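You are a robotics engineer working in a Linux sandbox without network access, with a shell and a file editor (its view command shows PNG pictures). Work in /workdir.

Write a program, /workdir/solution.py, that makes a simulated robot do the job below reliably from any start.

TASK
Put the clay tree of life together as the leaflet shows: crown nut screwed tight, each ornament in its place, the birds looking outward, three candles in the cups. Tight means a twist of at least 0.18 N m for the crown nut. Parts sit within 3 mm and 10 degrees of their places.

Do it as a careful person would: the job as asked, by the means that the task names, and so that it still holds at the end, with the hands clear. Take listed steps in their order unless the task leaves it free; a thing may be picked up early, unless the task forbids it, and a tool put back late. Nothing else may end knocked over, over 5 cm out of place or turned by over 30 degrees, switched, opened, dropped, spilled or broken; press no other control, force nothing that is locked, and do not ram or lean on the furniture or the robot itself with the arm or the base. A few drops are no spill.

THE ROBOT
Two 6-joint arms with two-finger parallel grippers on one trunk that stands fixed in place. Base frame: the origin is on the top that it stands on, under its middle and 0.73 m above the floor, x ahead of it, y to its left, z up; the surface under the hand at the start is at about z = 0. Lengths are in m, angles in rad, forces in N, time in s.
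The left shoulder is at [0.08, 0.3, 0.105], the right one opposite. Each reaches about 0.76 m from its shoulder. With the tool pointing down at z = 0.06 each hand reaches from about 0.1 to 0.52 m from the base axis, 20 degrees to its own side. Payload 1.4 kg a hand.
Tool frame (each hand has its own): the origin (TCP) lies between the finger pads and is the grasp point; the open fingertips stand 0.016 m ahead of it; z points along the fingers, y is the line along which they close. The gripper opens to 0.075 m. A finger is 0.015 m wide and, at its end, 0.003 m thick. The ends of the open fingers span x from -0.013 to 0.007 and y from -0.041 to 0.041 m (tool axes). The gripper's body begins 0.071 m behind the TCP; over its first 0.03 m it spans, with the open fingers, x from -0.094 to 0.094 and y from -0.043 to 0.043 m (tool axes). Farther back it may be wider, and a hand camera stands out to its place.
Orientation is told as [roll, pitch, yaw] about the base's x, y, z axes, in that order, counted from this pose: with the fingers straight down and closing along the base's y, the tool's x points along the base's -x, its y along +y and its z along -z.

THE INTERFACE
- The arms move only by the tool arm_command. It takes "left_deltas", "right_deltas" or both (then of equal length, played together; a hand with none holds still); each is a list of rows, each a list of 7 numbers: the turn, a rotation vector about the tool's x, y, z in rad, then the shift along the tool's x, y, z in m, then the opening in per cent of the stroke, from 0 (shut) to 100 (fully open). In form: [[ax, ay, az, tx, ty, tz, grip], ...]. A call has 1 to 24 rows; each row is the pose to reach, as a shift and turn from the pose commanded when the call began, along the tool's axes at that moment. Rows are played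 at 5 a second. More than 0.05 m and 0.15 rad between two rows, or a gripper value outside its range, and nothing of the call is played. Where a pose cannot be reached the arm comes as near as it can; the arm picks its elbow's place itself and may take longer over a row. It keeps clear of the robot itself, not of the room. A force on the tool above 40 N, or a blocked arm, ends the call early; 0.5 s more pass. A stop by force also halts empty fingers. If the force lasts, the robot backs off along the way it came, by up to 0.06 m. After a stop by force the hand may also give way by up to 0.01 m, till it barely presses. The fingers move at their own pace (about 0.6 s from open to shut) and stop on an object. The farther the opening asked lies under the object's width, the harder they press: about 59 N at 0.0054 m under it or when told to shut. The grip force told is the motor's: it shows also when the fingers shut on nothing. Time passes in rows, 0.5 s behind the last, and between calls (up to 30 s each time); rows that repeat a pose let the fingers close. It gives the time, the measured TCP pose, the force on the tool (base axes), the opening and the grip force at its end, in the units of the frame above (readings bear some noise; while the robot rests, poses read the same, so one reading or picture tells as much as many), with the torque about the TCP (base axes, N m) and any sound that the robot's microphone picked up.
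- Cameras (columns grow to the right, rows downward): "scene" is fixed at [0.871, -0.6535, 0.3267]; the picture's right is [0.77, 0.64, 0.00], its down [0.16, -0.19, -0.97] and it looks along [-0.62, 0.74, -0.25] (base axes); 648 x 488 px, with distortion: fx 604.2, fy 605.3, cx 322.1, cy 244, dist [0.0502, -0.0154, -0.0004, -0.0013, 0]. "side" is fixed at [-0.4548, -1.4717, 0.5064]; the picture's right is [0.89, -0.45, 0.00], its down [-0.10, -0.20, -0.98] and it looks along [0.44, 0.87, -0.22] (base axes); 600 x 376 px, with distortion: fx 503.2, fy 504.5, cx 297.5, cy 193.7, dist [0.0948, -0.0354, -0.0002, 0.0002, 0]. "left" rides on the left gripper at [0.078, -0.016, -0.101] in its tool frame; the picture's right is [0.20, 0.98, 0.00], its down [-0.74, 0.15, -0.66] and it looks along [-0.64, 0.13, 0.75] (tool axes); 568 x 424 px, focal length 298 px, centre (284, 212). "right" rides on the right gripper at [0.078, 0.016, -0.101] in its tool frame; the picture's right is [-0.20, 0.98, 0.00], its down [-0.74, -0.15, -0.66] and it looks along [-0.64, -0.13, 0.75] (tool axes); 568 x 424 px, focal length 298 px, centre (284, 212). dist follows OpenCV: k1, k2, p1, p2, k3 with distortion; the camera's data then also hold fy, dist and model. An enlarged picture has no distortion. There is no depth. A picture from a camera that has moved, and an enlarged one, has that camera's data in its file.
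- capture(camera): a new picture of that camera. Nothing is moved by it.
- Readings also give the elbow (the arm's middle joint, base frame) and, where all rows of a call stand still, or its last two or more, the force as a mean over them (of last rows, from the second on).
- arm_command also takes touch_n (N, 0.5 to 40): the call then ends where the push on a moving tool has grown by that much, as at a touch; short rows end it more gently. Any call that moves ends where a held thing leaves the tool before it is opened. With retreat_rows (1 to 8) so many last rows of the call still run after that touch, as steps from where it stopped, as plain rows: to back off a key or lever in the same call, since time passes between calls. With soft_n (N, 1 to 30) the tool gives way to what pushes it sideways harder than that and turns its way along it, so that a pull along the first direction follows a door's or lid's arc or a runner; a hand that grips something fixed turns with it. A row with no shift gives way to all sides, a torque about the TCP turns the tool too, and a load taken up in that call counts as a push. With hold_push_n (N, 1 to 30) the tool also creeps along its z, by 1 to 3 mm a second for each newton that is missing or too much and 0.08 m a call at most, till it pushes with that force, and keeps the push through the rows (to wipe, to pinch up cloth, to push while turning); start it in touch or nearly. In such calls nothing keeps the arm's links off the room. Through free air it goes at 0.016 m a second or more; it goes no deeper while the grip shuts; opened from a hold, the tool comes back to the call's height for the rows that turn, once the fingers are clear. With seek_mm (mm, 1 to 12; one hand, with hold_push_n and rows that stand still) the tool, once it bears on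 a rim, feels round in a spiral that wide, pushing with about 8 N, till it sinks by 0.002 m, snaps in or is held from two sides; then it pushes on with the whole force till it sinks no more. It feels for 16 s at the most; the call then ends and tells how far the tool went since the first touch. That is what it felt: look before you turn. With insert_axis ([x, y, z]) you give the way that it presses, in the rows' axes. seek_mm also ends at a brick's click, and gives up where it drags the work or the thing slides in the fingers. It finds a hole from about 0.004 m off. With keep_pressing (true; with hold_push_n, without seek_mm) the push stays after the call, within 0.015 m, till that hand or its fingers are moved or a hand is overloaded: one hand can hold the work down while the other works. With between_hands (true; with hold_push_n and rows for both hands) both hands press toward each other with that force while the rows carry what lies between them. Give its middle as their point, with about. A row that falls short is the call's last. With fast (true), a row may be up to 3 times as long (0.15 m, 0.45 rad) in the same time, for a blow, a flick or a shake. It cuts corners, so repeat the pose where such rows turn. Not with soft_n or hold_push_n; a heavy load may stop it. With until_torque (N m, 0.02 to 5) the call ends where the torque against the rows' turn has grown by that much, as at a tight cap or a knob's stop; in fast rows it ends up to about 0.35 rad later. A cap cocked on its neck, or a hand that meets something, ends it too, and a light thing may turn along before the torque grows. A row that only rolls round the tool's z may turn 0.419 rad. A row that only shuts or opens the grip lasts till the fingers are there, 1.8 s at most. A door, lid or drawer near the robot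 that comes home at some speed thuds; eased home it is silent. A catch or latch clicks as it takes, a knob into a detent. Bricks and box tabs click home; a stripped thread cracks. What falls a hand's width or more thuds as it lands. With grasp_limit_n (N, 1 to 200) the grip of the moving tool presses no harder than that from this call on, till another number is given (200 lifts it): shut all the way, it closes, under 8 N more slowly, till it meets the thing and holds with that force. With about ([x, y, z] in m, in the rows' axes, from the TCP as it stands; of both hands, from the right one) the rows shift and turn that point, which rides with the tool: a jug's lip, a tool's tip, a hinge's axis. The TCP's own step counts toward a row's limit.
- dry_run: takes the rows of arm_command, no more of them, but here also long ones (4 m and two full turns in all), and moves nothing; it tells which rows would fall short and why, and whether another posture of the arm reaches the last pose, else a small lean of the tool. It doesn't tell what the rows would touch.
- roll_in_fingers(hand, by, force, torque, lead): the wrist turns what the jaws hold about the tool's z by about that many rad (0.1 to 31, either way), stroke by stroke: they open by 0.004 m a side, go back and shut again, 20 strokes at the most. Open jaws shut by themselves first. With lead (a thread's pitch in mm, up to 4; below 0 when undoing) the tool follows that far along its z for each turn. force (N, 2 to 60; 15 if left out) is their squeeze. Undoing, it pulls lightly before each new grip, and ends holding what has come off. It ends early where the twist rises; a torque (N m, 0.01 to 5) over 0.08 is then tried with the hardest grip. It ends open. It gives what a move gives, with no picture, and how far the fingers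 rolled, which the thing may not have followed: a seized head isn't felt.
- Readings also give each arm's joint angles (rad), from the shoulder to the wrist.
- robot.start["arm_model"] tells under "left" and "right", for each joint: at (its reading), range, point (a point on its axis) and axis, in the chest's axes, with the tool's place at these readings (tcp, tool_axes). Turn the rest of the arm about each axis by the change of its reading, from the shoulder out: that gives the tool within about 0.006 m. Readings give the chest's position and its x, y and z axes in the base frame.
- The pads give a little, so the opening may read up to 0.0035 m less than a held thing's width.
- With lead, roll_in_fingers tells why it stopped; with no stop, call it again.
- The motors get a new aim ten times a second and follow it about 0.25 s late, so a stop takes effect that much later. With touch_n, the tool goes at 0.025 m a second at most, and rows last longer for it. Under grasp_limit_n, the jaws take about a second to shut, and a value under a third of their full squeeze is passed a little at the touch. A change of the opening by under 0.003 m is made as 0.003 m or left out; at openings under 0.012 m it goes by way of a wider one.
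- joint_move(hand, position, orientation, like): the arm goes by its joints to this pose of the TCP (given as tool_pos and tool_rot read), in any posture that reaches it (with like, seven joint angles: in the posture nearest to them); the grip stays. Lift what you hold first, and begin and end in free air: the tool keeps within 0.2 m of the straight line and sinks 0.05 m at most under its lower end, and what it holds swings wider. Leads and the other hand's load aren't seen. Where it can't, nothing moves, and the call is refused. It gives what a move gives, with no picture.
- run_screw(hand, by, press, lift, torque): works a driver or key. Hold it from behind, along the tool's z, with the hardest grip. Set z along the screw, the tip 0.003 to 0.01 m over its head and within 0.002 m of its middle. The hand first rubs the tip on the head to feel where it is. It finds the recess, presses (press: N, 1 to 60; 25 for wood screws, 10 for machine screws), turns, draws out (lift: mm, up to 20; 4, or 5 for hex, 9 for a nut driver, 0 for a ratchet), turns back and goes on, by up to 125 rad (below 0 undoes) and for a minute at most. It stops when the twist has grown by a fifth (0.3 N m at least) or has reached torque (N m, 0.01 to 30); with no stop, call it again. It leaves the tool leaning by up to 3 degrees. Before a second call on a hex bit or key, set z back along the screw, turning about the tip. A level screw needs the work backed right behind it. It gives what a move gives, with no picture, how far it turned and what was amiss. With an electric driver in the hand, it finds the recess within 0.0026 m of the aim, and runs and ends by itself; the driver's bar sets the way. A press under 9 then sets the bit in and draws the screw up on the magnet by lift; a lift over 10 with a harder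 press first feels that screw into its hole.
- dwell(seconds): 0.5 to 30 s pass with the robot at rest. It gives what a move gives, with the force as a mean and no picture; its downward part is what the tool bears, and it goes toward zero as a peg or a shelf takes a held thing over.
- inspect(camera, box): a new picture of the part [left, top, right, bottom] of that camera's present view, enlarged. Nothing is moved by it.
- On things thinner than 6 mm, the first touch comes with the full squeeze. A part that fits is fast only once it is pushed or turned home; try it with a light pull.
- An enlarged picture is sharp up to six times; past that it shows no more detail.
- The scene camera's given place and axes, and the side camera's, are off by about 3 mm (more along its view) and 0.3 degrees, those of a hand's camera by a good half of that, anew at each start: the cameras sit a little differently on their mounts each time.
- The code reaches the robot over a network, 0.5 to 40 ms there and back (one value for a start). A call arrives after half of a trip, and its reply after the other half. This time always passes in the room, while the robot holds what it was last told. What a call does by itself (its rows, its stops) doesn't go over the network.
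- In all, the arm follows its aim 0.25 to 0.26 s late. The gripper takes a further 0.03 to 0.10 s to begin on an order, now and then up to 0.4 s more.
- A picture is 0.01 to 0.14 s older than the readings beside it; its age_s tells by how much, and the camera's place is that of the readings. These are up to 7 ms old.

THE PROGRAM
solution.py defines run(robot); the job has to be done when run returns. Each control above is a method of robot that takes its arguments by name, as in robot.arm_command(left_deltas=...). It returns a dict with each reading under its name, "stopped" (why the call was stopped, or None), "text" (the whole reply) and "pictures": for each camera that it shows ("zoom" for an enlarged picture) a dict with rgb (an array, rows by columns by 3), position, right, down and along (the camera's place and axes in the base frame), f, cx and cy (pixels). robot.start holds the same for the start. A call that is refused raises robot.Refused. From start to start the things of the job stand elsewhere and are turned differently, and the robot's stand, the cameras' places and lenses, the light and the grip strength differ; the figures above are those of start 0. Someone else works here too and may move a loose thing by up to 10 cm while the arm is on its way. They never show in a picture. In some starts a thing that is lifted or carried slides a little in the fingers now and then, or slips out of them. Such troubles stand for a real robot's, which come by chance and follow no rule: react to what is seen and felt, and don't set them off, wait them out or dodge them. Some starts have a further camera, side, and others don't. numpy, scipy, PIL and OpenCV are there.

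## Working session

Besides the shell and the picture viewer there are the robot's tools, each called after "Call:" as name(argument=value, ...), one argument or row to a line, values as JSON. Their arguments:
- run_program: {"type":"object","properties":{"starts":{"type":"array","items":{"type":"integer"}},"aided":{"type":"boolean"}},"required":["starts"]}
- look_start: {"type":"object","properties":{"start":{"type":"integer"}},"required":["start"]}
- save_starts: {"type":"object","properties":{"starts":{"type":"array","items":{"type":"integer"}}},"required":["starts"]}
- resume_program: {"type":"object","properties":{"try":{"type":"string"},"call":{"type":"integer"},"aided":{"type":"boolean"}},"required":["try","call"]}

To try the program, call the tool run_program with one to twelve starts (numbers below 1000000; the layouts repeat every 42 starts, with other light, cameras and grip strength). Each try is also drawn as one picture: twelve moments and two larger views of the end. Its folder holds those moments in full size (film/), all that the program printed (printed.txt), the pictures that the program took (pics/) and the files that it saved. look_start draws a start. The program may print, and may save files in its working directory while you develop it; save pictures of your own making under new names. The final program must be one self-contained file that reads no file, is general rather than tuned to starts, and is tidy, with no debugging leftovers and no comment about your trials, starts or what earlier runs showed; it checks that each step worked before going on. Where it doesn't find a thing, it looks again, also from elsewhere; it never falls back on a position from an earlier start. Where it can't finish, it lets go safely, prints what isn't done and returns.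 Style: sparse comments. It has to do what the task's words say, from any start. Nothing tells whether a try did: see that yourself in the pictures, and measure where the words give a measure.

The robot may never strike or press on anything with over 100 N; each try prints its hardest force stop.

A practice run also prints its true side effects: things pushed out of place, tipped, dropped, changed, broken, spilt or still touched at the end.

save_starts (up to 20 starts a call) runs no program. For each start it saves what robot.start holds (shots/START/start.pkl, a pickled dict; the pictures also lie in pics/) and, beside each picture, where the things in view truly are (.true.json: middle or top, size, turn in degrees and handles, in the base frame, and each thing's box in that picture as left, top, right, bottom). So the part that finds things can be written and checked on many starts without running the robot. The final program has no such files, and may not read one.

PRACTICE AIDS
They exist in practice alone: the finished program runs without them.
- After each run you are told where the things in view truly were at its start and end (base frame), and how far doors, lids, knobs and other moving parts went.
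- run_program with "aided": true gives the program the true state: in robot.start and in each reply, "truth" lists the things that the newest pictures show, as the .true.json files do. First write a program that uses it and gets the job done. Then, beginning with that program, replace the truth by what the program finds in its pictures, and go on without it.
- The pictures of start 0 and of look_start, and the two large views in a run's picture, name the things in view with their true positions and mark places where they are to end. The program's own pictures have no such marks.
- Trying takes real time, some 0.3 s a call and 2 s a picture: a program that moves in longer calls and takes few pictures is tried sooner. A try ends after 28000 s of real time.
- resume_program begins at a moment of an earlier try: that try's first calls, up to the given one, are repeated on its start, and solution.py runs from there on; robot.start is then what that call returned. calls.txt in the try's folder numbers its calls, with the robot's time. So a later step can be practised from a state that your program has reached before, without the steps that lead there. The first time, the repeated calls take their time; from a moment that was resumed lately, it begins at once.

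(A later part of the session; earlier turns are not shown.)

```bash
cd /workdir && cat src/c_vision.py
```

```text
# ---------------------------------------------------------------- pictures

# Typical (red - green, green - blue) of each colour, as shares of the brightest channel.
TINTS = {BLUE: [(-0.1, -0.5), (-0.06, -0.28), (0.1, -0.25)], PINK: [(0.72, -0.28), (0.42, -0.2), (0.75, -0.13)],
         GREEN: [(-0.5, 0.52), (-0.28, 0.3), (-0.22, 0.52)], RED: [(0.73, 0.04), (0.48, 0.03), (0.73, 0.09)],
         ORANGE: [(0.62, 0.25), (0.5, 0.24)], YELLOW: [(0.05, 0.65), (0.02, 0.5), (0.2, 0.52), (0.35, 0.48), (0.48, 0.42)],
         TEAL: [(-0.58, -0.03), (-0.33, 0.0)], PURPLE: [(0.37, -0.54), (0.36, -0.38)],
         WOOD: [(0.32, 0.25), (0.22, 0.29), (0.1, 0.28), (0.25, 0.17)], GREY: [(0, 0), (0.1, 0.1), (-0.12, 0.08), (0.17, 0.03)]}


def tint_table():
    """For each hue and saturation, how far it belongs to each colour."""
    grid = np.stack(np.meshgrid(*[np.linspace(-1, 1, 129)] * 2, indexing="ij"), -1)
    far = np.stack([((grid[..., None, :] - np.array(TINTS[c])) ** 2).sum(-1).min(-1) for c in sorted(TINTS)], -1)
    like = np.exp(-(far - far.min(-1, keepdims=True)) / 0.008)
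    return (like / like.sum(-1, keepdims=True)).astype(np.float32)


def likeness_table():
    """How well one colour may pass for another in shade or glare; the last row is for no colour."""
    table = np.diag(np.arange(METAL + 2) < WOOD).astype(float)
    for a, b, share in ((ORANGE, YELLOW, 0.5), (ORANGE, RED, 0.5), (PINK, RED, 0.5), (GREEN, TEAL, 0.3), (BLUE, PURPLE, 0.3)):
        table[a, b] = table[b, a] = share
    return table


TINT_TABLE, ALIKE = tint_table(), likeness_table()


def tint(rgb, wood=(255, 1.0)):
    """Indices into the tint table. Bright orange pales to the colour of wood, but stays redder than wood as bright."""
    top = rgb.max(-1) + 3
    red, yellow = ((rgb[..., k] - rgb[..., k + 1]) / top for k in (0, 1))
    pale = (top > wood[0]) & (red > wood[1] + 0.055 - 0.001 * (top - wood[0])) & (red < 0.56) & (np.abs(yellow - 0.28) < 0.14)
    return tuple((64 * np.where(pale, orange, v) + 64.5).astype(int) for v, orange in zip((red, yellow), TINTS[ORANGE][0]))


def wood_tone(rgb):
    """The usual brightness of the wood in a picture, and its redness at that brightness."""
    wood = rgb[TINT_TABLE[tint(rgb)][..., WOOD] > 0.5]
    if len(wood) < 200:
        return 255, 1.0
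    level = np.sort(wood[:, 0])[len(wood) // 2]
    wood = wood[np.abs(wood[:, 0] - level) < 8]
    return max(level, 170), max(np.percentile(1 - wood[:, 1] / wood[:, 0], 80), 0.11)


def membership(rgb, colour, wood):
    """How far pixels (floats) are of this colour, from 0 to 1."""
    a, b = tint(rgb, wood)
    share = TINT_TABLE[a, b, np.minimum(colour, GREY)]
    return np.where(colour == DARK, np.clip((95 - rgb.max(-1)) / 30, 0, 1) * TINT_TABLE[a, b, WOOD:].sum(-1), share)


class View:
    """A picture with its camera. Slack is how far (m) things may show off their true places."""

    def __init__(self, picture):
        self.rgb = np.asarray(picture["rgb"], np.float32)
        self.wood = wood_tone(self.rgb[::6, ::6])
        axes = np.array([picture[k] for k in ("right", "down", "along")]).T
        self.pose, self.slack = pose(Rotation.from_matrix(axes).as_matrix(), picture["position"]), 5e-5
        self.f = float(picture["f"])
        self.centre = np.array([picture["cx"], picture["cy"]], float)
        self.size = np.array(self.rgb.shape[1::-1])

    def pixels(self, X):
        """Where points of the camera's frame show."""
        return self.centre + self.f * X[..., :2] / np.maximum(X[..., 2:], 1e-3)

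    def project(self, X):
        return self.pixels(apply(inv(self.pose), X))

    def rays(self, uv):
        return np.concatenate([(uv - self.centre) / self.f, np.ones(uv.shape[:-1] + (1,))], -1)

    def direction(self, uv):
        return unit(self.rays(uv) @ self.pose[:3, :3].T)

    def scale(self, X):
        """Pixels to the metre at a point."""
        return self.f / max(apply(inv(self.pose), X)[2], 0.06)

    def holds(self, uv, border=2):
        return ((uv > border) & (uv < self.size - border)).all(-1)

    def sample(self, uv):
        at = (uv - 0.5).astype(np.float32)
        return cv2.remap(self.rgb, at[..., 0], at[..., 1], cv2.INTER_LINEAR, borderMode=cv2.BORDER_REPLICATE)


class Outline:
    """One piece as a camera sees it."""

    def __init__(self, view, piece, T):
        X = apply(T, piece.points)
        self.colour = piece.colour
        self.whole = X[:, 2].min() > 0.01
        uv = view.pixels(X)
        self.low, self.high = uv.min(0), uv.max(0)
        self.shown = X[:, 2].max() > 0.01 and (self.high > 0).all() and (self.low < view.size).all()
        if self.shown:
            order = cv2.convexHull(uv.astype(np.float32), returnPoints=False)[:, 0]
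            self.corners, self.polygon = X[order], uv[order]
            normals = piece.planes[:, :3] @ T[:3, :3].T
            offset = piece.planes[:, 3] - normals @ T[:3, 3]
            nearness = -normals / np.where(offset == 0, 1e-9, offset)[:, None]
            self.front, self.back = nearness[offset > 0].T, nearness[offset <= 0].T
            self.shown = self.front.size > 0

    def samples(self, step):
        edges = np.roll(self.polygon, -1, 0) - self.polygon
        length = np.linalg.norm(edges, axis=1)
        ends = np.cumsum(length)
        at = np.arange(step / 2, ends[-1], step)
        k = np.searchsorted(ends, at)
        part = 1 - (ends[k] - at) / length[k]
        X = self.corners[k] + part[:, None] * (self.corners[(k + 1) % len(ends)] - self.corners[k])
        return X, edges[k, ::-1] * [1, -1] / length[k, None]


def outlines(view, shape, T):
    T = inv(view.pose) @ T
    return [o for o in (Outline(view, piece, T) for piece in shape) if o.shown]


def first_hit(view, shown, uv):
    """Which of the outlines each pixel shows, or -1."""
    rays = view.rays(uv)
    nearest, who = np.zeros(len(uv)), np.full(len(uv), -1)
    for k, o in enumerate(shown):
        i = np.flatnonzero(((uv >= o.low) & (uv <= o.high)).all(1))
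        if len(i):
            w = (rays[i] @ o.front).min(1)
            hit = (w > nearest[i]) & (w > (rays[i] @ o.back).max(1))
            nearest[i[hit]], who[i[hit]] = w[hit], k
    return who


def contour(view, shape, T, others, step):
    """Points of the shape's visible colour borders: place in the camera's frame, outward normal, both colours."""
    own = outlines(view, shape, T)
    parts = [(*o.samples(step), k) for k, o in enumerate(own) if o.whole]
    if not parts:
        return np.zeros((0, 3)), np.zeros((0, 2)), np.zeros(0, int), np.zeros(0, int)
    X, n = np.vstack([p[0] for p in parts]), np.vstack([p[1] for p in parts])
    owner = np.concatenate([np.full(len(p[0]), p[2]) for p in parts])
    keep = view.holds(view.pixels(X), 4)
    X, n, owner = X[keep], n[keep], owner[keep]
    uv = view.pixels(X)
    shown = own + others
    colours = np.array([o.colour for o in shown] + [-1])
    inner, outer, beyond = first_hit(view, shown, np.vstack([uv - 0.3 * n, uv + 0.7 * n, uv + 3 * n])).reshape(3, -1)
    keep = (inner == owner) & (colours[outer] != colours[owner]) & (colours[beyond] == colours[outer])
    return X[keep], n[keep], colours[owner[keep]], colours[outer[keep]]


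def find_borders(view, uv, n, inside, outside, reach):
    """How far along each normal the border truly lies, and how clear it is (0 to 1)."""
    stride = max(1.0, reach / 14)
    half = int(np.ceil(reach / stride)) + 4
    t = np.arange(-half, half + 1) * stride
    rgb = view.sample(uv[:, None] + t[:, None] * n[:, None])
    own = membership(rgb, inside[:, None], view.wood)
    known = (outside >= 0) & (outside < WOOD) & (inside >= GREY)
    own[known] = 1 - membership(rgb[known], outside[known, None], view.wood)
    sums = np.cumsum(own, 1)
    drop = (2 * sums[:, 3:-3] - sums[:, :-6] - sums[:, 6:]) / 3
    mids = t[3:-3] + stride / 2
    change = np.linalg.norm(rgb[:, 5:-1] + rgb[:, 4:-2] - rgb[:, 3:-3] - rgb[:, 2:-4], axis=2) / 2
    metal = inside == METAL
    drop[metal] = np.minimum(change[metal] / 60, 0.7) * (reach <= 6)
    k = np.argmax(drop * (1 - 0.4 * (mids / t[-1]) ** 2), 1)
    rows = np.arange(len(uv))
    at, clear = mids[k], drop[rows, k]
    if stride == 1:
        fine = np.arange(-3.5, 3.6, 0.5)
        rgb = view.sample(uv[:, None] + (at[:, None] + fine)[..., None] * n[:, None])
        slope = ((rgb[:, 2:] - rgb[:, :-2]) ** 2).sum(2) ** 0.5
        j = 1 + np.argmax((slope * np.exp(-(fine[1:-1] / 3) ** 2))[:, 1:-1], 1)
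        a, b, c = slope[rows, j - 1], slope[rows, j], slope[rows, j + 1]
        at = at + fine[j + 1] + 0.5 * np.clip((c - a) / np.maximum(4 * b - 2 * a - 2 * c, 1e-6), -1, 1)
    return at, np.clip(clear, 0, 1)


def information(turns, shifts, R=np.eye(3)):
    """Weights of a belief with these spreads (rad, m) along the axes R."""
    W = np.zeros((6, 6))
    W[:3, :3] = R @ np.diag(1 / np.square(np.broadcast_to(turns, 3))) @ R.T
    W[3:, 3:] = R @ np.diag(1 / np.square(np.broadcast_to(shifts, 3))) @ R.T
    return W


class Fit:
    """A shape's pose, refined until its borders lie on those of the pictures.
    Each view may also slip sideways by its slack, and show all borders a little too far out or in."""

    def __init__(self, views, kind, T, belief, others=(), reaches=(4, 2, 1, 0.6), start=None):
        self.pose, self.slips = T if start is None else start, np.zeros((len(views), 3))
        self.weights, self.score = belief, 0.0
        hidden = [[o for s, P in others for o in outlines(view, s, P)] for view in views]
        prior = block_diag(belief, *(np.diag(1 / np.square([v.slack, v.slack, 1.5e-4])) for v in views))
        for reach in reaches:
            matches = [m for k, view in enumerate(views) for m in self.match(k, view, kind, hidden[k], reach)]
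            if not matches:
                return
            for _ in range(4):
                c = apply(self.pose, kind.centre)
                J, r, clear, noise, wide = (np.concatenate(v) for v in zip(*[self.errors(c, *m) for m in matches]))
                w = clear ** 2 * (clear > 0.25) / (1 + (r / wide) ** 2) ** 2 / noise ** 2
                off = np.r_[gap(T, self.pose)[:3], c - apply(T, kind.centre), self.slips.ravel()]
                spread = inv(J.T @ (J * w[:, None]) + prior)
                step = -spread @ (J.T @ (w * r) + prior @ off)
                self.pose, self.slips = nudged(self.pose, step[:6], c), self.slips + step[6:].reshape(-1, 3)
        self.weights = inv(spread[:6, :6])
        self.score = float(np.sum((clear > 0.3) * np.exp(-(r / wide) ** 2)) / (len(r) + 8))

    def match(self, k, view, kind, hidden, reach):
        scale = view.scale(apply(self.pose, kind.centre))
        X, n, inside, outside = contour(view, kind.shape, self.pose, hidden, np.clip(scale * kind.radius / 30, 2, 6))
        if len(X) < 8:
            return []
        reach = max(reach * MM * scale, 2.5)
        uv = view.pixels(X) + scale * self.slips[k, :2]
        at, clear = find_borders(view, uv, n, inside, outside, reach)
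        slip = np.zeros((len(X), self.slips.size))
        slip[:, 3 * k:3 * k + 3] = scale * np.c_[n, np.ones(len(X))]
        return [(view, apply(inv(self.pose) @ view.pose, X), n, slip, (uv * n).sum(1) + at, clear, reach)]

    def errors(self, c, view, local, n, slip, goal, clear, reach):
        P = apply(self.pose, local)
        X = apply(inv(view.pose), P)
        g = np.c_[n, -(n * X[:, :2]).sum(1) / X[:, 2]] * (view.f / X[:, 2:]) @ view.pose[:3, :3].T
        r = (view.pixels(X) * n).sum(1) + slip @ self.slips.ravel() - goal
        one = np.ones(len(r))
        return np.c_[np.cross(P - c, g), g, slip], r, clear, one * max(1.5, reach / 3), one * max(1.5, reach / 2)


# ---------------------------------------------------------------- finding things

def painted(view, items, shrink, border=0):
    """The colour that each pixel of a shrunk picture from above should have, or -1; items are shapes with poses."""
    canvas = np.full(view.size[::-1] // shrink + 2 * border, -1, np.int16)
    to_camera = inv(view.pose)
    for piece, X in sorted(((p, apply(T, p.points)) for shape, T in items for p in shape), key=lambda p: p[1][:, 2].max()):
        X = apply(to_camera, X)
        if X[:, 2].min() > 0.01:
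            corners = cv2.convexHull(np.round((view.pixels(X) / shrink + border - 0.5) * 8).astype(np.int32))
            cv2.fillConvexPoly(canvas, corners, int(piece.colour), shift=3)
    return canvas


def grown(mask, radius):
    return cv2.distanceTransform((~mask).astype(np.uint8), cv2.DIST_L2, 3) <= radius


class Patch:
    """Coloured pixels that hang together in a shrunk picture."""

    def __init__(self, view, shrink, colours, covered, mask):
        self.view, self.shrink, self.colours, self.covered, self.mask = view, shrink, colours, covered, mask
        self.pixels = (np.argwhere(mask)[:, ::-1] + 0.5) * shrink
        self.middle = self.pixels.mean(0)
        self.point = meet([view], [self.middle], 0.018)
        self.area = len(self.pixels) * (shrink / view.scale(self.point)) ** 2

    def might_be(self, kind):
        share = ALIKE[kind.colour, self.colours[self.mask]].mean()
        return share > 0.25 and 0.18 < self.area / kind.area < 3.5

    def match(self, kind, T, slip=None):
        """How well a kind in this pose covers the patch, and where its middle then shows.
        It is shifted by the slip (m) if one is given, else onto the patch."""
        canvas, middle = painted(self.view, [(kind.shape, T)], self.shrink, 40), apply(T, kind.centre)
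        v, u = np.nonzero(canvas >= 0)
        own, u, v = canvas[v, u], u - 40, v - 40
        shift = np.zeros(2) if slip is None else slip * self.view.scale(middle) / self.shrink
        for again in range(3 * (slip is None), -1, -1):
            x, y = u + round(shift[0]), v + round(shift[1])
            i = np.flatnonzero((x >= 0) & (y >= 0) & (x < self.mask.shape[1]) & (y < self.mask.shape[0]))
            inside = self.mask[y[i], x[i]].sum()
            i = i[~self.covered[y[i], x[i]] & (own[i] < WOOD)]
            if again and len(i):
                shift = self.middle / self.shrink - 0.5 - [u[i].mean(), v[i].mean()]
        score = ALIKE[own[i], self.colours[y[i], x[i]]].sum() / max(len(i) + len(self.pixels) - inside, 0.6 * len(u), 1)
        return score, self.view.project(middle) + shift * self.shrink


def find_patches(view, known, screens, shrink, scale):
    """The patches that neither known things explain nor screens cover, the largest first.
    A motley patch may be two things, so each of its main colours counts as a patch too."""
    size = view.size // shrink
    rgb = view.rgb[shrink // 2::shrink, shrink // 2::shrink][:size[1], :size[0]]
    colours = np.where(rgb.max(-1) > 28, TINT_TABLE[tint(rgb, view.wood)].argmax(-1), GREY)
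    reach, expected = scale * MM / shrink, painted(view, known, shrink)
    covered = grown(painted(view, screens, shrink) >= 0, 2 * reach)
    for colour in range(WOOD):
        covered |= grown(ALIKE[expected, colour] >= 0.5, 7 * reach) & (colours == colour)
    spare = (colours < WOOD) & ~covered
    spare &= grown(~grown(~spare, max(reach, 1)), 2 * reach + 1)
    count, labels = cv2.connectedComponents(grown(spare, 1.5 * reach).astype(np.uint8))
    found = []
    for mask in (spare & (labels == k) for k in range(1, count)):
        shares = np.bincount(colours[mask], minlength=WOOD) / max(mask.sum(), 1)
        parts = [mask & (colours == c) for c in range(WOOD) if 0.2 < shares[c] < 0.75]
        found += [Patch(view, shrink, colours, covered | mask & ~part, part) for part in [mask] + parts if part.sum() > 12]
    return sorted((p for p in found if p.area > 1e-4), key=lambda p: -p.area)


def meet(views, pixels, height):
    """The point nearest to the pixels' rays; the height only settles what they leave open."""
    A, b = 0.01 * np.outer(EZ, EZ), 0.01 * height * EZ
    for view, uv in zip(views, pixels):
        across = np.eye(3) - np.outer(view.direction(uv), view.direction(uv))
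        A, b = A + across, b + across @ view.pose[:3, 3]
    return np.linalg.solve(A + 1e-9 * np.eye(3), b)


def recognise(patches, kinds, others):
    """The kind and pose that best explain patches of one thing in one or more views, after their score."""
    views, guesses, best = [p.view for p in patches], [], (0.0, None, None)
    for kind in kinds:
        for rest in kind.attitudes:
            height = apply(rest, kind.centre)[2]
            T = shifted(rest, meet(views, [p.middle for p in patches], height) - height * EZ)
            scores, pixels = zip(*[p.match(kind, T) for p in patches])
            T = shifted(T, meet(views, pixels, height) - apply(T, kind.centre))
            guesses.append((np.mean(scores) + 0.02 * (rest[2, 2] > 0.99), kind, T))
    tried = []
    for _, kind, T in sorted(guesses, key=lambda g: -g[0]):
        if len(tried) < 4 and not any(k is kind and kind.apart(T, other) < 0.5 for k, other in tried):
            tried.append((kind, T))
            belief = information([0.1, 0.1, 0.3], [0.01, 0.01, 0.001 if len(views) == 1 else 0.01])
            fit = Fit(views, kind, T, belief, others, (12, 8, 5, 3, 2, 1) if kind.radius > 0.05 else (5, 3, 2, 1))
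            score = 0.65 * np.mean([p.match(kind, fit.pose, s[:2])[0] for p, s in zip(patches, fit.slips)]) + 0.35 * fit.score
            best = max(best, (score + 0.03 * (fit.pose[2, 2] > 0.95), kind, fit.pose), key=lambda b: b[0])
    return best


def find_board(views, masks, corners, places):
    """Where a pale board with these corners stands; places are tried first, masks tell where the hand shows."""
    share = np.linspace(0.08, 0.92, 7)[:, None, None]
    sides = np.roll(corners, -1, 0) - corners
    rim = (corners + share * sides).reshape(-1, 3)
    outward = np.tile(unit(np.roll(sides, 1, 0)), (len(share), 1))

    def scores(poses, offset):
        total, count = 0.0, 0.3
        X = apply(poses, np.vstack([rim - offset * outward, rim + offset * outward]))
        for view, mask in zip(views, masks):
            local = apply(inv(view.pose), X)
            uv = view.pixels(local)
            at = np.clip(uv, 0, view.size - 1).astype(int)
            seen = view.holds(uv) & (local[..., 2] > 0.1) & (local[..., 2] < 0.7) & ~mask[at[..., 1], at[..., 0]]
            inner, outer = np.split(view.rgb.min(-1)[at[..., 1], at[..., 0]], 2, axis=1)
            seen = np.logical_and(*np.split(seen, 2, axis=1))
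            total, count = total + seen * np.clip(7 * (inner - outer) / (inner + outer + 1), -1, 1), count + seen
        return (total / count).mean(1)

    best = places[np.argmax(scores(places, 0.008))]
    for step, offset in ((0.003, 0.005), (0.001, 0.003)):
        x = np.array(list(itertools.product(range(-4, 5), repeat=3))) * step
        poses = pose(spin(2, 4 * x[:, 2]) @ best[:3, :3], best[:3, 3] + x * [1, 1, 0])
        found = scores(poses, offset)
        best = poses[np.argmax(found)]
    return found.max(), best
```

```bash
cd /workdir && cat tools/fake.py tools/harness.py tools/offline.py tools/build.py tools/runs.py tools/world.py tools/dev.py; cat tmp/s1.py
```

```text
# kinematic stand-in for the robot, for logic tests. exec after the solution's source.
import pickle,sys
sys.path.insert(0,'/workdir/tools')
from lay import truth as _truth
_RGB={BLUE:(50,65,140),PINK:(200,55,105),GREEN:(45,115,55),RED:(180,45,38),ORANGE:(215,85,30),YELLOW:(200,180,50),TEAL:(50,135,140),PURPLE:(105,45,150),WOOD:(225,200,150),GREY:(215,215,210),DARK:(35,35,35),METAL:(130,125,115)}
_N={'tree foot':'foot','long bough':'long bough','short bough':'short bough','clay pomegranate':'pomegranate','clay cactus':'cactus','clay flower':['pink flower','orange flower'],'clay bird':['teal bird','yellow bird'],'purple candle':'candle','trunk bead':'bead','crown nut':'crown nut'}
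def finger0(side,_c={}):
    cuts = [(16, -5.5, 6, 2.2), (-16, -30, 8, 6.5), (-32, -44, 9.5, 12), (-50, -88, 12, 22), (-62, -94, 14, 28)]
    if side not in _c: _c[side]=[Piece(DARK, [(x, side * y, z) for z, x0, x1, thick in pair for x in (x0, x1) for y in (0, thick)]) for pair in zip(cuts, cuts[1:])]
    return _c[side]
def fake_things(K,s):
    import os
    f=f'/workdir/worlds/{s}.pkl'
    if os.path.exists(f): return [Thing(K[n],T) for n,T in pickle.load(open(f,'rb'))]
    LEAF=pickle.load(open('/workdir/tmp/leaflets.pkl','rb')); LEAF[0]=(np.array([0.54,0,0]),1); LEAF[13]=(np.array([0.54,-0.3,0]),1)
    out=[]; rng=np.random.default_rng(s); cnt={}
    for t in _truth(s):
        n=_N[t['name']]
        if isinstance(n,list): cnt[t['name']]=i=cnt.get(t['name'],s)+1; n=n[i%2]
        k=K[n]; R=spin(2,t['yaw']*DEG)@spin(0,t['tilt']*DEG*(rng.choice([-1,1]) if 'bird' in n else 1))
        out.append(Thing(k,shifted(k.resting(R),[*t['centre'][:2],0])))
    return out+[Thing(K['leaflet'],pose(None,[*LEAF[s][0][:2],0]))]
class Fake:
    class Refused(Exception): pass
    def __init__(f,s,K,seed=0,quiet=False,slip=0.0,shove=0.0):
        f.rng=np.random.default_rng(1000*seed+s); f.K=K; f.things=fake_things(K,s); S=pickle.load(open(f'/workdir/shots/{s}/start.pkl','rb'))
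        f.t=0; f.calls=0; f.pics=0; f.arm={}; f.hits=[]; f.events=[]; f.slip=slip; f.shove=shove; f.turned=0
        class NR:
            start=S
            def capture(_,camera): return S
        for h in HANDS:
            a=Arm(NR(),h); a.assume(FLAWS+FLAW_SPREAD*f.rng.normal(size=24)*np.r_[[.5]*3,[.8]*3,[.5]*18]); a.cmd=forward(h,a.reading); a.held=None; f.arm[h]=a
        f.scene=View(S['pictures']['scene'])
        f.start=f.reply(); f.start['pictures']={c:f.capture(c)['pictures'][c] for c in ('left','right','scene')}; f.start['truth']=_truth(s)
    def reply(f,stopped=None):
        r=dict(stopped=stopped,text='',time_s=f.t); f.calls+=1
        for h,a in f.arm.items():
            T=forward(h,a.reading); r[h+'_tool_pos']=T[:3,3].round(4).tolist(); r[h+'_tool_rot']=Rotation.from_matrix(T[:3,:3]@DOWN).as_euler('xyz').round(3).tolist()
            r[h+'_grip_width']=a.opening; r[h+'_ft_force']=r[h+'_mean force']=[0,0,0]; r[h+'_wrist_torque']=[0,0,0]; r[h+'_gripper_force']=0
        return r
    def render(f,camera,box=None):
        f.pics+=1
        a=f.arm.get(camera); v0=a.wide if a else f.scene; told=forward(camera,a.reading)@a.told_lens if a else v0.pose; true=a.tool@a.lens if a else v0.pose
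        z=1 if box is None else v0.size[0]/(box[2]-box[0]); c=v0.centre if box is None else (v0.centre-box[:2])*z
        w,h=v0.size; pic=dict(rgb=np.zeros((h//2,w//2,3)),position=told[:3,3],right=told[:3,0],down=told[:3,1],along=told[:3,2],f=v0.f*z/2,cx=c[0]/2,cy=c[1]/2)
        v=View(pic); v.pose=true; rays=v.rays(np.stack(np.meshgrid(np.arange(w//2)+.5,np.arange(h//2)+.5),-1)).astype(np.float32)
        im=np.zeros((h//2,w//2,3),np.float32)+(170,122,78); near=np.zeros(im.shape[:2],np.float32)
        for sh,T in [([slab(GREY,[(0,2),(3,2),(151.5,259),(148.5,259)],-210.5,210.5)] if t.kind.name=='leaflet' else t.kind.shape,t.pose) for t in f.things]+([(finger0(k),T) for k,(_,T) in zip((1,-1),a.fingers())]+a.fingers()[2:] if a else []):
            for o in outlines(v,sh,T):
                if not o.whole and o.colour!=DARK: continue
                m=np.zeros(near.shape,np.uint8); cv2.fillConvexPoly(m,np.clip((o.polygon-.5)*8,-1e6,1e6).round().astype(np.int32),1,shift=3); i=np.nonzero(m)
                if not len(i[0]): continue
                d=(rays[i]@o.front.astype(np.float32)).min(1); k=(d>near[i])&(d>(rays[i]@o.back.astype(np.float32)).max(1)); i=(i[0][k],i[1][k]); near[i]=d[k]; im[i]=_RGB[o.colour]
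        im=cv2.resize(im,(int(w),int(h)),interpolation=cv2.INTER_LINEAR)
        return dict(pic,rgb=im.astype(np.uint8),f=v0.f*z,cx=c[0],cy=c[1],**({} if a else dict(dist=[0]*5,fy=v0.f*z)))
    def capture(f,camera): return dict(pictures={camera:f.render(camera)})
    def inspect(f,camera,box): return dict(pictures={'zoom':f.render(camera,np.array(box,float))})
    def dwell(f,seconds): f.t+=seconds; return f.reply()
    def carry(f,thing,T):
        D=T@inv(thing.pose)
        for t in f.things:
            if t.carried_by(thing): t.pose=D@t.pose
    def seats(f,thing):
        for t in f.things:
            n=t.kind.name
            if t is thing or t.carried_by(thing): continue
            m=thing.kind.name
            if m in('long bough','bead','short bough','crown nut'):
                if n=='foot': yield t,t.pose@pose(None,[0,0,{'long bough':.050,'bead':.076,'short bough':.112,'crown nut':.138}[m]])
            elif m=='candle':
                for p in {'long bough':[(.135,0,.038),(-.135,0,.038)],'crown nut':[(0,0,.018)]}.get(n,[]): yield t,t.pose@pose(None,p)
            elif m!='foot':
                for p in {'foot':[(x,y,.0215) for x in(-.036,.036) for y in(-.041,.041)],'long bough':[(.09,0,.0188),(-.09,0,.0188)],'short bough':[(.052,0,.0265),(-.052,0,.0265)]}.get(n,[]): yield t,t.pose@pose(None,p)
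    def release(f,a,dropped=False):
        t=a.held[0]; a.held=None; t.host=None
        for host,S in f.seats(t):
            e=t.pose[:3,3]-S[:3,3]
            if norm(e[:2])<0.003 and -0.006<e[2]<(0.1 if t.kind.name in('long bough','bead','short bough') else 0.012) and t.pose[2,2]>0.97:
                yaw=heading(t.pose)
                if 'bough' in t.kind.name: yaw=heading(S)+np.clip(wrap(2*(yaw-heading(S)))/2,-.15,.15)+(np.pi if abs(wrap(yaw-heading(S)))>1.6 else 0)
                f.carry(t,pose(spin(2,yaw),S[:3,3])); t.host=host; f.events.append(('seated',t.kind.name,(e*1e3).round(1).tolist())); return
        low=apply(t.pose,t.kind.points)[:,2].min(); c=t.centre
        if low>0.01: f.events.append(('DROP',t.kind.name,round(low,3))); c=c+f.rng.normal(size=3)*0.02*(t.kind.radius<0.05)
        else: f.events.append(('table',t.kind.name,round(low,4)))
        up=t.pose[2,:3]; k=t.kind
        if k.round and k.shank>0.012 and (low>0.01 or up[2]<0.999): u=unit([up[0]+1e-3,up[1],0])*.98+[0,0,-.1 if up[2]<0 else .1]
        elif 'bird' in k.name: u=EY*np.sign(up[1]+1e-9)
        else: u=EZ if up[2]>0.7 else unit([up[0],up[1],0])
        R=swing(t.pose[:3,:3]@unit(u),EZ)@t.pose[:3,:3]; f.carry(t,shifted(k.resting(R),[c[0],c[1],0]))
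    def go(f,a,T,grip=None):
        q,room=inverse(a.hand,T); q=np.clip(q,JOINT_LOW,JOINT_HIGH); lag=FRICTION_LAG; q=q+f.rng.normal(size=6)*6e-4*(np.abs(T-a.cmd).max()>1e-9); a.cmd=T
        a.reading=np.clip(a.reading,q-lag,q+lag); stop=None
        if a.held:
            t,G=a.held; before=heading(t.pose); f.carry(t,a.tool@G)
            if t.kind.name=='crown nut' and t.host: f.turned+=wrap(before-heading(t.pose))
            if f.rng.random()<f.slip and a.tool[2,3]>0.06:
                if f.rng.random()<0.3: f.release(a,True); a.opening=0; stop='the held thing left the tool'
                else: a.held=(t,nudged(G,f.rng.normal(size=6)*[0,.08,0,.002,0,.002],np.zeros(3))); f.events.append(('slid',t.kind.name))
        elif grip and f.rng.random()<f.shove:
            t=min([t for t in f.things if t.kind.colour is not None and t.host is None],key=lambda t:norm(t.centre-a.tool[:3,3]))
            for _ in range(20):
                P=nudged(t.pose,np.r_[0,0,f.rng.normal()*.3,f.rng.uniform(-.07,.07,2),0]); X=apply(P,t.kind.balls)
                if norm(t.centre-a.tool[:3,3])>0.1 and 0.1<P[0,3]<0.5 and distances([u for u in f.things if not u.carried_by(t)],X[None],0.)[0]>0.015: f.carry(t,P); f.events.append(('shoved',t.kind.name)); break
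        if grip is not None:
            w=grip*STROKE/100
            if a.held and w>a.opening+0.001: f.release(a)
            if not a.held and w<a.opening:
                for t in f.things:
                    if t.kind.colour is None: continue
                    X=apply(inv(a.tool)@t.pose,t.kind.field.skin); k=(X[:,2]<0.016)&(X[:,2]>-0.02)&(X[:,0]<0.007)&(X[:,0]>-0.006-(0.016-X[:,2])*0.76)&(np.abs(X[:,1])<a.opening/2+.001)
                    if k.sum()>3 and np.ptp(X[k,1])>w:
                        w=np.ptp(X[k,1])-0.001; off=(X[k,1].max()+X[k,1].min())/2
                        if t.host is None: f.carry(t,shifted(t.pose,-off*a.tool[:3,1]))
                        a.held=(t,inv(a.tool)@t.pose); f.events.append(('grip',t.kind.name,round(off*1e3,1))); break
            if not a.held or w>a.opening-0.1: a.opening=max(w,a.opening) if (a.held and grip==0 and w==0) else w
        others=[t for t in f.things if not(a.held and t.carried_by(a.held[0]))]
        X,r=a.balls(a.q,a.opening); r=r-np.where(r>0.006,0.005,0)
        for t in others:
            d=distances([t],X[None],r)[0]
            if d<-0.0015: f.hits.append((round(f.t,1),a.hand,t.kind.name,round(d,4)))
        if (X[:,2]-r).min()<-0.002: f.hits.append((round(f.t,1),a.hand,'table',round((X[:,2]-r).min(),4)))
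        return stop
    def arm_command(f,left_deltas=None,right_deltas=None,**kw):
        stop=None
        for h,rows in (('left',left_deltas),('right',right_deltas)):
            if rows is None: continue
            a=f.arm[h]; rows=np.array(rows); T0=a.cmd; P=[np.eye(4)]+[pose(turn(r[:3]),r[3:6]) for r in rows]
            if not 1<=len(rows)<=24 or any(norm(gap(A,B)[:3])>(0.45 if kw.get('fast') else 0.15) or norm(gap(A,B)[3:])>(0.15 if kw.get('fast') else 0.05) for A,B in zip(P,P[1:])): raise f.Refused('row too long')
            for D,r in zip(P[1:],rows):
                f.t+=0.2; stop=f.go(a,T0@D,r[6])
                if stop: break
        f.t+=0.5; return f.reply(stop)
    def joint_move(f,hand,position,orientation,like=None):
        f.t+=2.5; f.go(f.arm[hand],pose(Rotation.from_euler('xyz',orientation).as_matrix()@DOWN,position)); return f.reply()


# ---- development harness
import pickle, time, base64, zlib, os, sys, traceback
np.set_printoptions(precision=1, suppress=True, linewidth=170)
SHOTS = []
def draw(view, items, name, others=()):
    im = view.rgb[:, :, ::-1].astype(np.uint8).copy()
    for k, (s, T) in enumerate(items):
        h = [o for j, (s2, P) in enumerate(list(items) + list(others)) if j != k for o in outlines(view, s2, P)]
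        X, n, a, b = contour(view, s, T, h, 5)
        for p in view.pixels(X): cv2.circle(im, (int(p[0] * 16 - 8), int(p[1] * 16 - 8)), 14, (255, 255, 255), -1, cv2.LINE_AA, 4)
    SHOTS.append(name)
    cv2.imwrite(f"d{len(SHOTS):03d}_{name.replace(' ', '_')}.jpg", im)
class Counted:
    def __init__(s, robot): s._r = robot; s.n = 0; s.t = 0; s.log = []
    def __getattr__(s, k):
        f = getattr(s._r, k)
        if k in ('start', 'Refused'): return f
        def g(**kw):
            r = f(**kw); s.n += 1; s.t = r.get('time_s', s.t); s.last = r
            return r
        return g
NAMES = {'tree foot': 'foot', 'long bough': 'long bough', 'short bough': 'short bough', 'clay pomegranate': 'pomegranate', 'clay cactus': 'cactus',
         'clay flower': 'pink flower', 'clay bird': 'teal bird', 'purple candle': 'candle', 'trunk bead': 'bead', 'crown nut': 'crown nut'}
def truth_things(kinds, TT):
    out = []
    for t in TT:
        k = kinds[NAMES[t['name']]]
        if t['tilt'] == 0: T = pose(spin(2, t['yaw'] * DEG), [*t['centre'][:2], 0])
        else:
            R = spin(2, t['yaw'] * DEG) @ spin(0, t['tilt'] * DEG); T = pose(R, np.array(t['centre']) - R @ k.centre)
        out.append(Thing(k, T))
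    return out
def save_state(job, name):
    st = dict(things=[(t.kind.name, t.pose, job.things.index(t.host) if t.host else None) for t in job.things],
              fixtures=[(t.kind.name, t.pose) for t in job.fixtures], edges=job.unseen.kind.edges,
              parts=[job.things.index(p.part) if p.part in job.things else None for p in getattr(job, 'steps', [])],
              arms=[{k: v for k, v in a.__dict__.items() if k in ('flaws', 'aim', 'bias', 'sense', 'grip', 'told_lens', 'sightings')} for a in job.arms], call=job.robot.n)
    pickle.dump(st, open(f'state_{job.robot.n:04d}_{name.replace(" ", "_")}.pkl', 'wb'))
def load_state(job, blob):
    st = pickle.loads(zlib.decompress(base64.b64decode(blob)))
    job.things = [Thing(job.kinds[n], T) for n, T, h in st['things']]; job.fixtures = [Thing(job.kinds[n], T) for n, T in st['fixtures']]
    job.unseen.kind.edges = st['edges']; job.unseen.kind.height = 0.085 if st['edges'] is None else 0.3
    for t, s in zip(job.things, st['things']): t.host = None if s[2] is None else job.things[s[2]]
    for p, k in zip(getattr(job, 'steps', []), st['parts']): p.part = None if k is None else job.things[k]
    job.foot = next(t for t in job.things if t.kind.name == 'foot')
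    if hasattr(job, 'steps'): job.steps[0].part = job.foot
    for a, d in zip(job.arms, st['arms']): a.__dict__.update(d); a.assume(a.flaws)
    job.robot.n = st['call'] + 2
    return st
LOG = open('log.txt', 'w')
def log(*a): print(*a, file=LOG, flush=True)
RECS = []
_recognise = recognise
def recognise(patches, kinds, others):
    t = time.time(); r = _recognise(patches, kinds, others)
    score, kind, T = r
    name = f"rec{len(patches)} {kind.name if kind else None} {score:.2f}"
    if kind:
        draw(patches[-1].view, [(kind.shape, T)], name)
        log(len(SHOTS), name, apply(T, kind.centre) * 1e3, 'tilt', round(angle(T[:3, 2], EZ) / DEG), 'low', round(apply(T, kind.points)[:, 2].min() * 1e3, 1), [k.name for k in kinds], round(time.time() - t, 1))
    return r
_find_board = find_board
def find_board(views, masks, corners, places):
    t = time.time(); score, T = _find_board(views, masks, corners, places); log('board', corners[2] * 1e3, round(score, 2), T[:3, 3] * 1e3, round(heading(T) / DEG, 1), round(time.time() - t, 1))
    if len(corners) and corners[2, 2] > 0.1: pickle.dump([(v.rgb.astype(np.uint8), v.pose, v.f, m) for v, m in zip(views, masks)], open('glances.pk', 'wb'))
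    return score, T
"""offline.py start [seed slip shove]: runs solution.py on the stand-in"""
import sys,os,time,shutil
os.environ['OMP_NUM_THREADS']=os.environ['OPENBLAS_NUM_THREADS']='1'
s=int(sys.argv[1]); d=f'/workdir/tmp/off{s}'; shutil.rmtree(d,ignore_errors=True); os.makedirs(d); os.chdir(d)
exec(compile(open('/workdir/solution.py').read(),'/workdir/solution.py','exec')); exec(compile(open('/workdir/tools/fake.py').read(),'/workdir/tools/fake.py','exec'))
_a=[float(v) for v in sys.argv[2:]]+[0,0,0]
FAKE=Fake(s,make_kinds(),int(_a[0]),slip=_a[1],shove=_a[2]); _t=time.time()
run(FAKE)
print('EVENTS',FAKE.events); print('HITS',len(FAKE.hits),FAKE.hits[:8]); print('start',s,'sim',round(FAKE.t),'calls',FAKE.calls,'pics',FAKE.pics,'real',round(time.time()-_t))
#!/usr/bin/env python
"""build.py [script.py [state.pkl]] -> solution.py (final form without arguments)"""
import sys,glob,base64,zlib
src=''.join(open(f).read() for f in sorted(glob.glob('/workdir/src/?_*.py')))
if len(sys.argv)>1:
    src+=open('/workdir/tools/harness.py').read()
    src+='\nSTATE = %r\n'%(base64.b64encode(zlib.compress(open(sys.argv[2],'rb').read())).decode() if len(sys.argv)>2 else None)
    src+=open(sys.argv[1]).read()
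compile(src,'solution.py','exec')
open('/workdir/solution.py','w').write(src); print(src.count('\n'),'lines')
# helpers to re-examine a run's pictures (after dev.py, world.py)
import json
def load_pic(f):
    j=json.load(open(f.replace('.png','.json'))); j['rgb']=cv2.imread(f)[:,:,::-1]; return j
def job_of(run,state=None):
    s=int(run.rstrip('/').split('start')[-1]); st=pickle.load(open(state or sorted(glob.glob(run+'/state_*'))[-1],'rb'))
    S=dict(start_of(s%42)); S['pictures']={h:load_pic(f'{run}/pics/000_{h}.png') for h in HANDS}
    job=Table(NoRobot(S))
    job.things=[Thing(job.kinds[n],T) for n,T,h in st['things']]; job.fixtures=[Thing(job.kinds[n],T) for n,T in st['fixtures']]
    job.foot=job.things[0]
    for a,d in zip(job.arms,st['arms']): a.__dict__.update(d); a.assume(a.flaws)
    return job
def view_of(job,f,hand=None):
    j=load_pic(f); v=View(j)
    def miss(a):
        q,room=inverse(a.hand,v.pose@inv(a.told_lens)); return norm(forward(a.hand,q)[:3,3]-(v.pose@inv(a.told_lens))[:3,3])
    hand=hand or j.get('of') or j.get('camera')
    a=job.arms[HANDS.index(hand)]; a.reading=inverse(a.hand,v.pose@inv(a.told_lens))[0]; v.pose=a.camera(a.reading); return a,v
def hand_of(job,f):
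    v=View(load_pic(f)); n=int(os.path.basename(f)[:3]); best=None
    for h in HANDS:
        if h in os.path.basename(f): return h
    # zoom: same place as the nearest wide picture, else by reach
    for g in sorted(glob.glob(os.path.dirname(f)+'/*_[lr]*.png'),key=lambda g:abs(int(os.path.basename(g)[:3])-n))[:30]:
        if norm(np.array(json.load(open(g.replace('.png','.json')))['position'])-v.pose[:3,3])<0.003: return os.path.basename(g)[4:-4]
    return max(job.arms,key=lambda a:inverse(a.hand,v.pose@inv(a.told_lens))[1]).hand
PAL=np.array([(200,60,20),(180,80,255),(0,160,0),(0,0,200),(0,128,255),(0,255,255),(200,200,0),(160,0,120),(90,110,130),(200,200,200)],np.uint8)
def classes(v): return PAL[np.where(v.rgb.max(-1)>28,TINT_TABLE[tint(v.rgb,v.wood)].argmax(-1),GREY)]
# truth -> things (needs dev.py loaded)
from lay import truth
LEAF=pickle.load(open('/workdir/tmp/leaflets.pkl','rb')); LEAF[0]=(np.array([0.54,0,0]),1)
class NoRobot:
    def __init__(s,start): s.start=start
    def capture(s,camera): return s.start
def start_of(s): return pickle.load(open(f'/workdir/shots/{s}/start.pkl','rb'))
import sys,glob,pickle,os
sys.path.insert(0,'/workdir/tools')
from mont import mont
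import grid
def source(upto='z'): return ''.join(open(f).read() for f in sorted(glob.glob('/workdir/src/?_*.py')) if os.path.basename(f)[0]<=upto)
for _f in sorted(glob.glob('/workdir/src/?_*.py')): exec(compile(open(_f).read(),_f,'exec'))
np.set_printoptions(precision=2,suppress=True,linewidth=170)
def draw(view,items,others=(),up=1,im=None,col=(255,255,255),gain=1):
    if im is None:
        im=(255*(view.rgb[:,:,::-1]/255)**(1/gain)).astype(np.uint8).copy()
        if up!=1: im=cv2.resize(im,None,fx=up,fy=up,interpolation=cv2.INTER_CUBIC)
    for k,(s,T) in enumerate(items):
        h=[o for j,(s2,P) in enumerate(list(items)+list(others)) if j!=k for o in outlines(view,s2,P)]
        X,n,a,b=contour(view,s,T,h,4/up)
        for p in view.pixels(X)*up: cv2.circle(im,(int(p[0]*16-8),int(p[1]*16-8)),14,col,-1,cv2.LINE_AA,4)
    return im
def aspic(view): return dict(rgb=view.rgb.astype(np.uint8),position=view.pose[:3,3],right=view.pose[:3,0],down=view.pose[:3,1],along=view.pose[:3,2],f=view.f,cx=view.centre[0],cy=view.centre[1])
def rd(r,h):
    T=pose(Rotation.from_euler('xyz',r[h+'_tool_rot']).as_matrix()@DOWN,r[h+'_tool_pos'])
    return T,inverse(h,T)[0]
def sdist(view,piece,T,q):
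    uv=view.pixels(apply(inv(view.pose)@T,piece.points)); P=uv[cv2.convexHull(uv.astype(np.float32),returnPoints=False)[:,0]]
    e=np.roll(P,-1,0)-P; k=np.linalg.norm(e,axis=1)>1e-3; n=unit(e[k,::-1]*[1,-1])
    return (q@n.T-(n*P[k]).sum(1)).max(1)
def owned(view,shape,T,others,reach,step=4):
    X,n,a,b=contour(view,shape,T,others,step); uv=view.pixels(X)
    if len(X)<8: return None
    at,cl=find_borders(view,uv,n,a,b,reach)
    own=outlines(view,shape,T); Tc=inv(view.pose)@T
    idx=np.array([k for k,p in enumerate(shape) if Outline(view,p,Tc).shown])
    who=idx[first_hit(view,own,uv-0.3*n)]
    k=cl>0.35
    return (uv+at[:,None]*n)[k],who[k],cl[k]
def bundle(build,P,obs,fixed=(),rounds=(8,5,4,3,3),sig=2.0,belief=None,others=None,colours=None):
    """obs: list of [view,T,T_prior]; P dict of params"""
    names=[k for k in P if k not in fixed]; P=dict(P); P0=dict(P)
    belief=information(0.1,0.03) if belief is None else belief
    for reach in rounds:
        S=build(P); Sd=[build({**P,k:P[k]+0.05}) for k in names]
        H=np.eye(len(names))/sig**2; g=np.array([P[k]-P0[k] for k in names])/sig**2; back=[]; allr=[]
        for i,o in enumerate(obs):
            v,T,Tp=o; m=owned(v,build(P,colours[i]) if colours and colours[i] else S,T,others[i] if others else [],reach)
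            if m is None: back.append(None); continue
            q,who,cl=m
            def res(S2,T2,base=None):
                r=np.zeros(len(q)) if base is None else base.copy()
                for k in np.unique(who):
                    if base is not None and S2[k].points.shape==S[k].points.shape and np.allclose(S2[k].points,S[k].points,atol=1e-9): continue
                    r[who==k]=sdist(v,S2[k],T2,q[who==k])
                return r
            r=res(S,T); allr.append(r)
            A=np.array([(res(s,T,r)-r)/0.05 for s in Sd]).T
            B=np.array([(res(S,nudged(T,e*1e-4))-r)/1e-4 for e in np.eye(6)]).T
            w=cl**2/(1+(r/max(1.2,reach/3))**2)**2/1.5**2
            BB=np.linalg.inv(B.T@(B*w[:,None])+belief); AB=A.T@(B*w[:,None]); gb=B.T@(w*r)+belief@gap(Tp,T)
            H+=A.T@(A*w[:,None])-AB@BB@AB.T; g+=A.T@(w*r)-AB@BB@gb; back.append((BB,AB,gb))
        d=-np.linalg.solve(H,g)
        for k,x in zip(names,d): P[k]+=x
        for o,b in zip(obs,back):
            if b: o[1]=nudged(o[1],-b[0]@(b[2]+b[1].T@d))
    sd=np.sqrt(np.diag(np.linalg.inv(H)))
    print('mad px',np.median(np.abs(np.concatenate(allr))).round(2),' '.join(f'{k}={P[k]:.2f}({s:.2f})' for k,s in zip(names,sd)))
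    return P
def run(robot):
    job = Table(Counted(robot)); t0 = time.time()
    kit = [p.kind for p in leaflet_steps(job.kinds)]
    _s = job.search
    def search(*a):
        save_state(job, 'learned'); log('learned', job.robot.t, time.time() - t0); return _s(*a)
    job.search = search
    job.survey(kit)
    save_state(job, 'surveyed')
    print('missing', [k.name for k in job.missing(kit, True)], len(job.things), len(job.fixtures), 't', job.robot.t, 'real', round(time.time() - t0))
```

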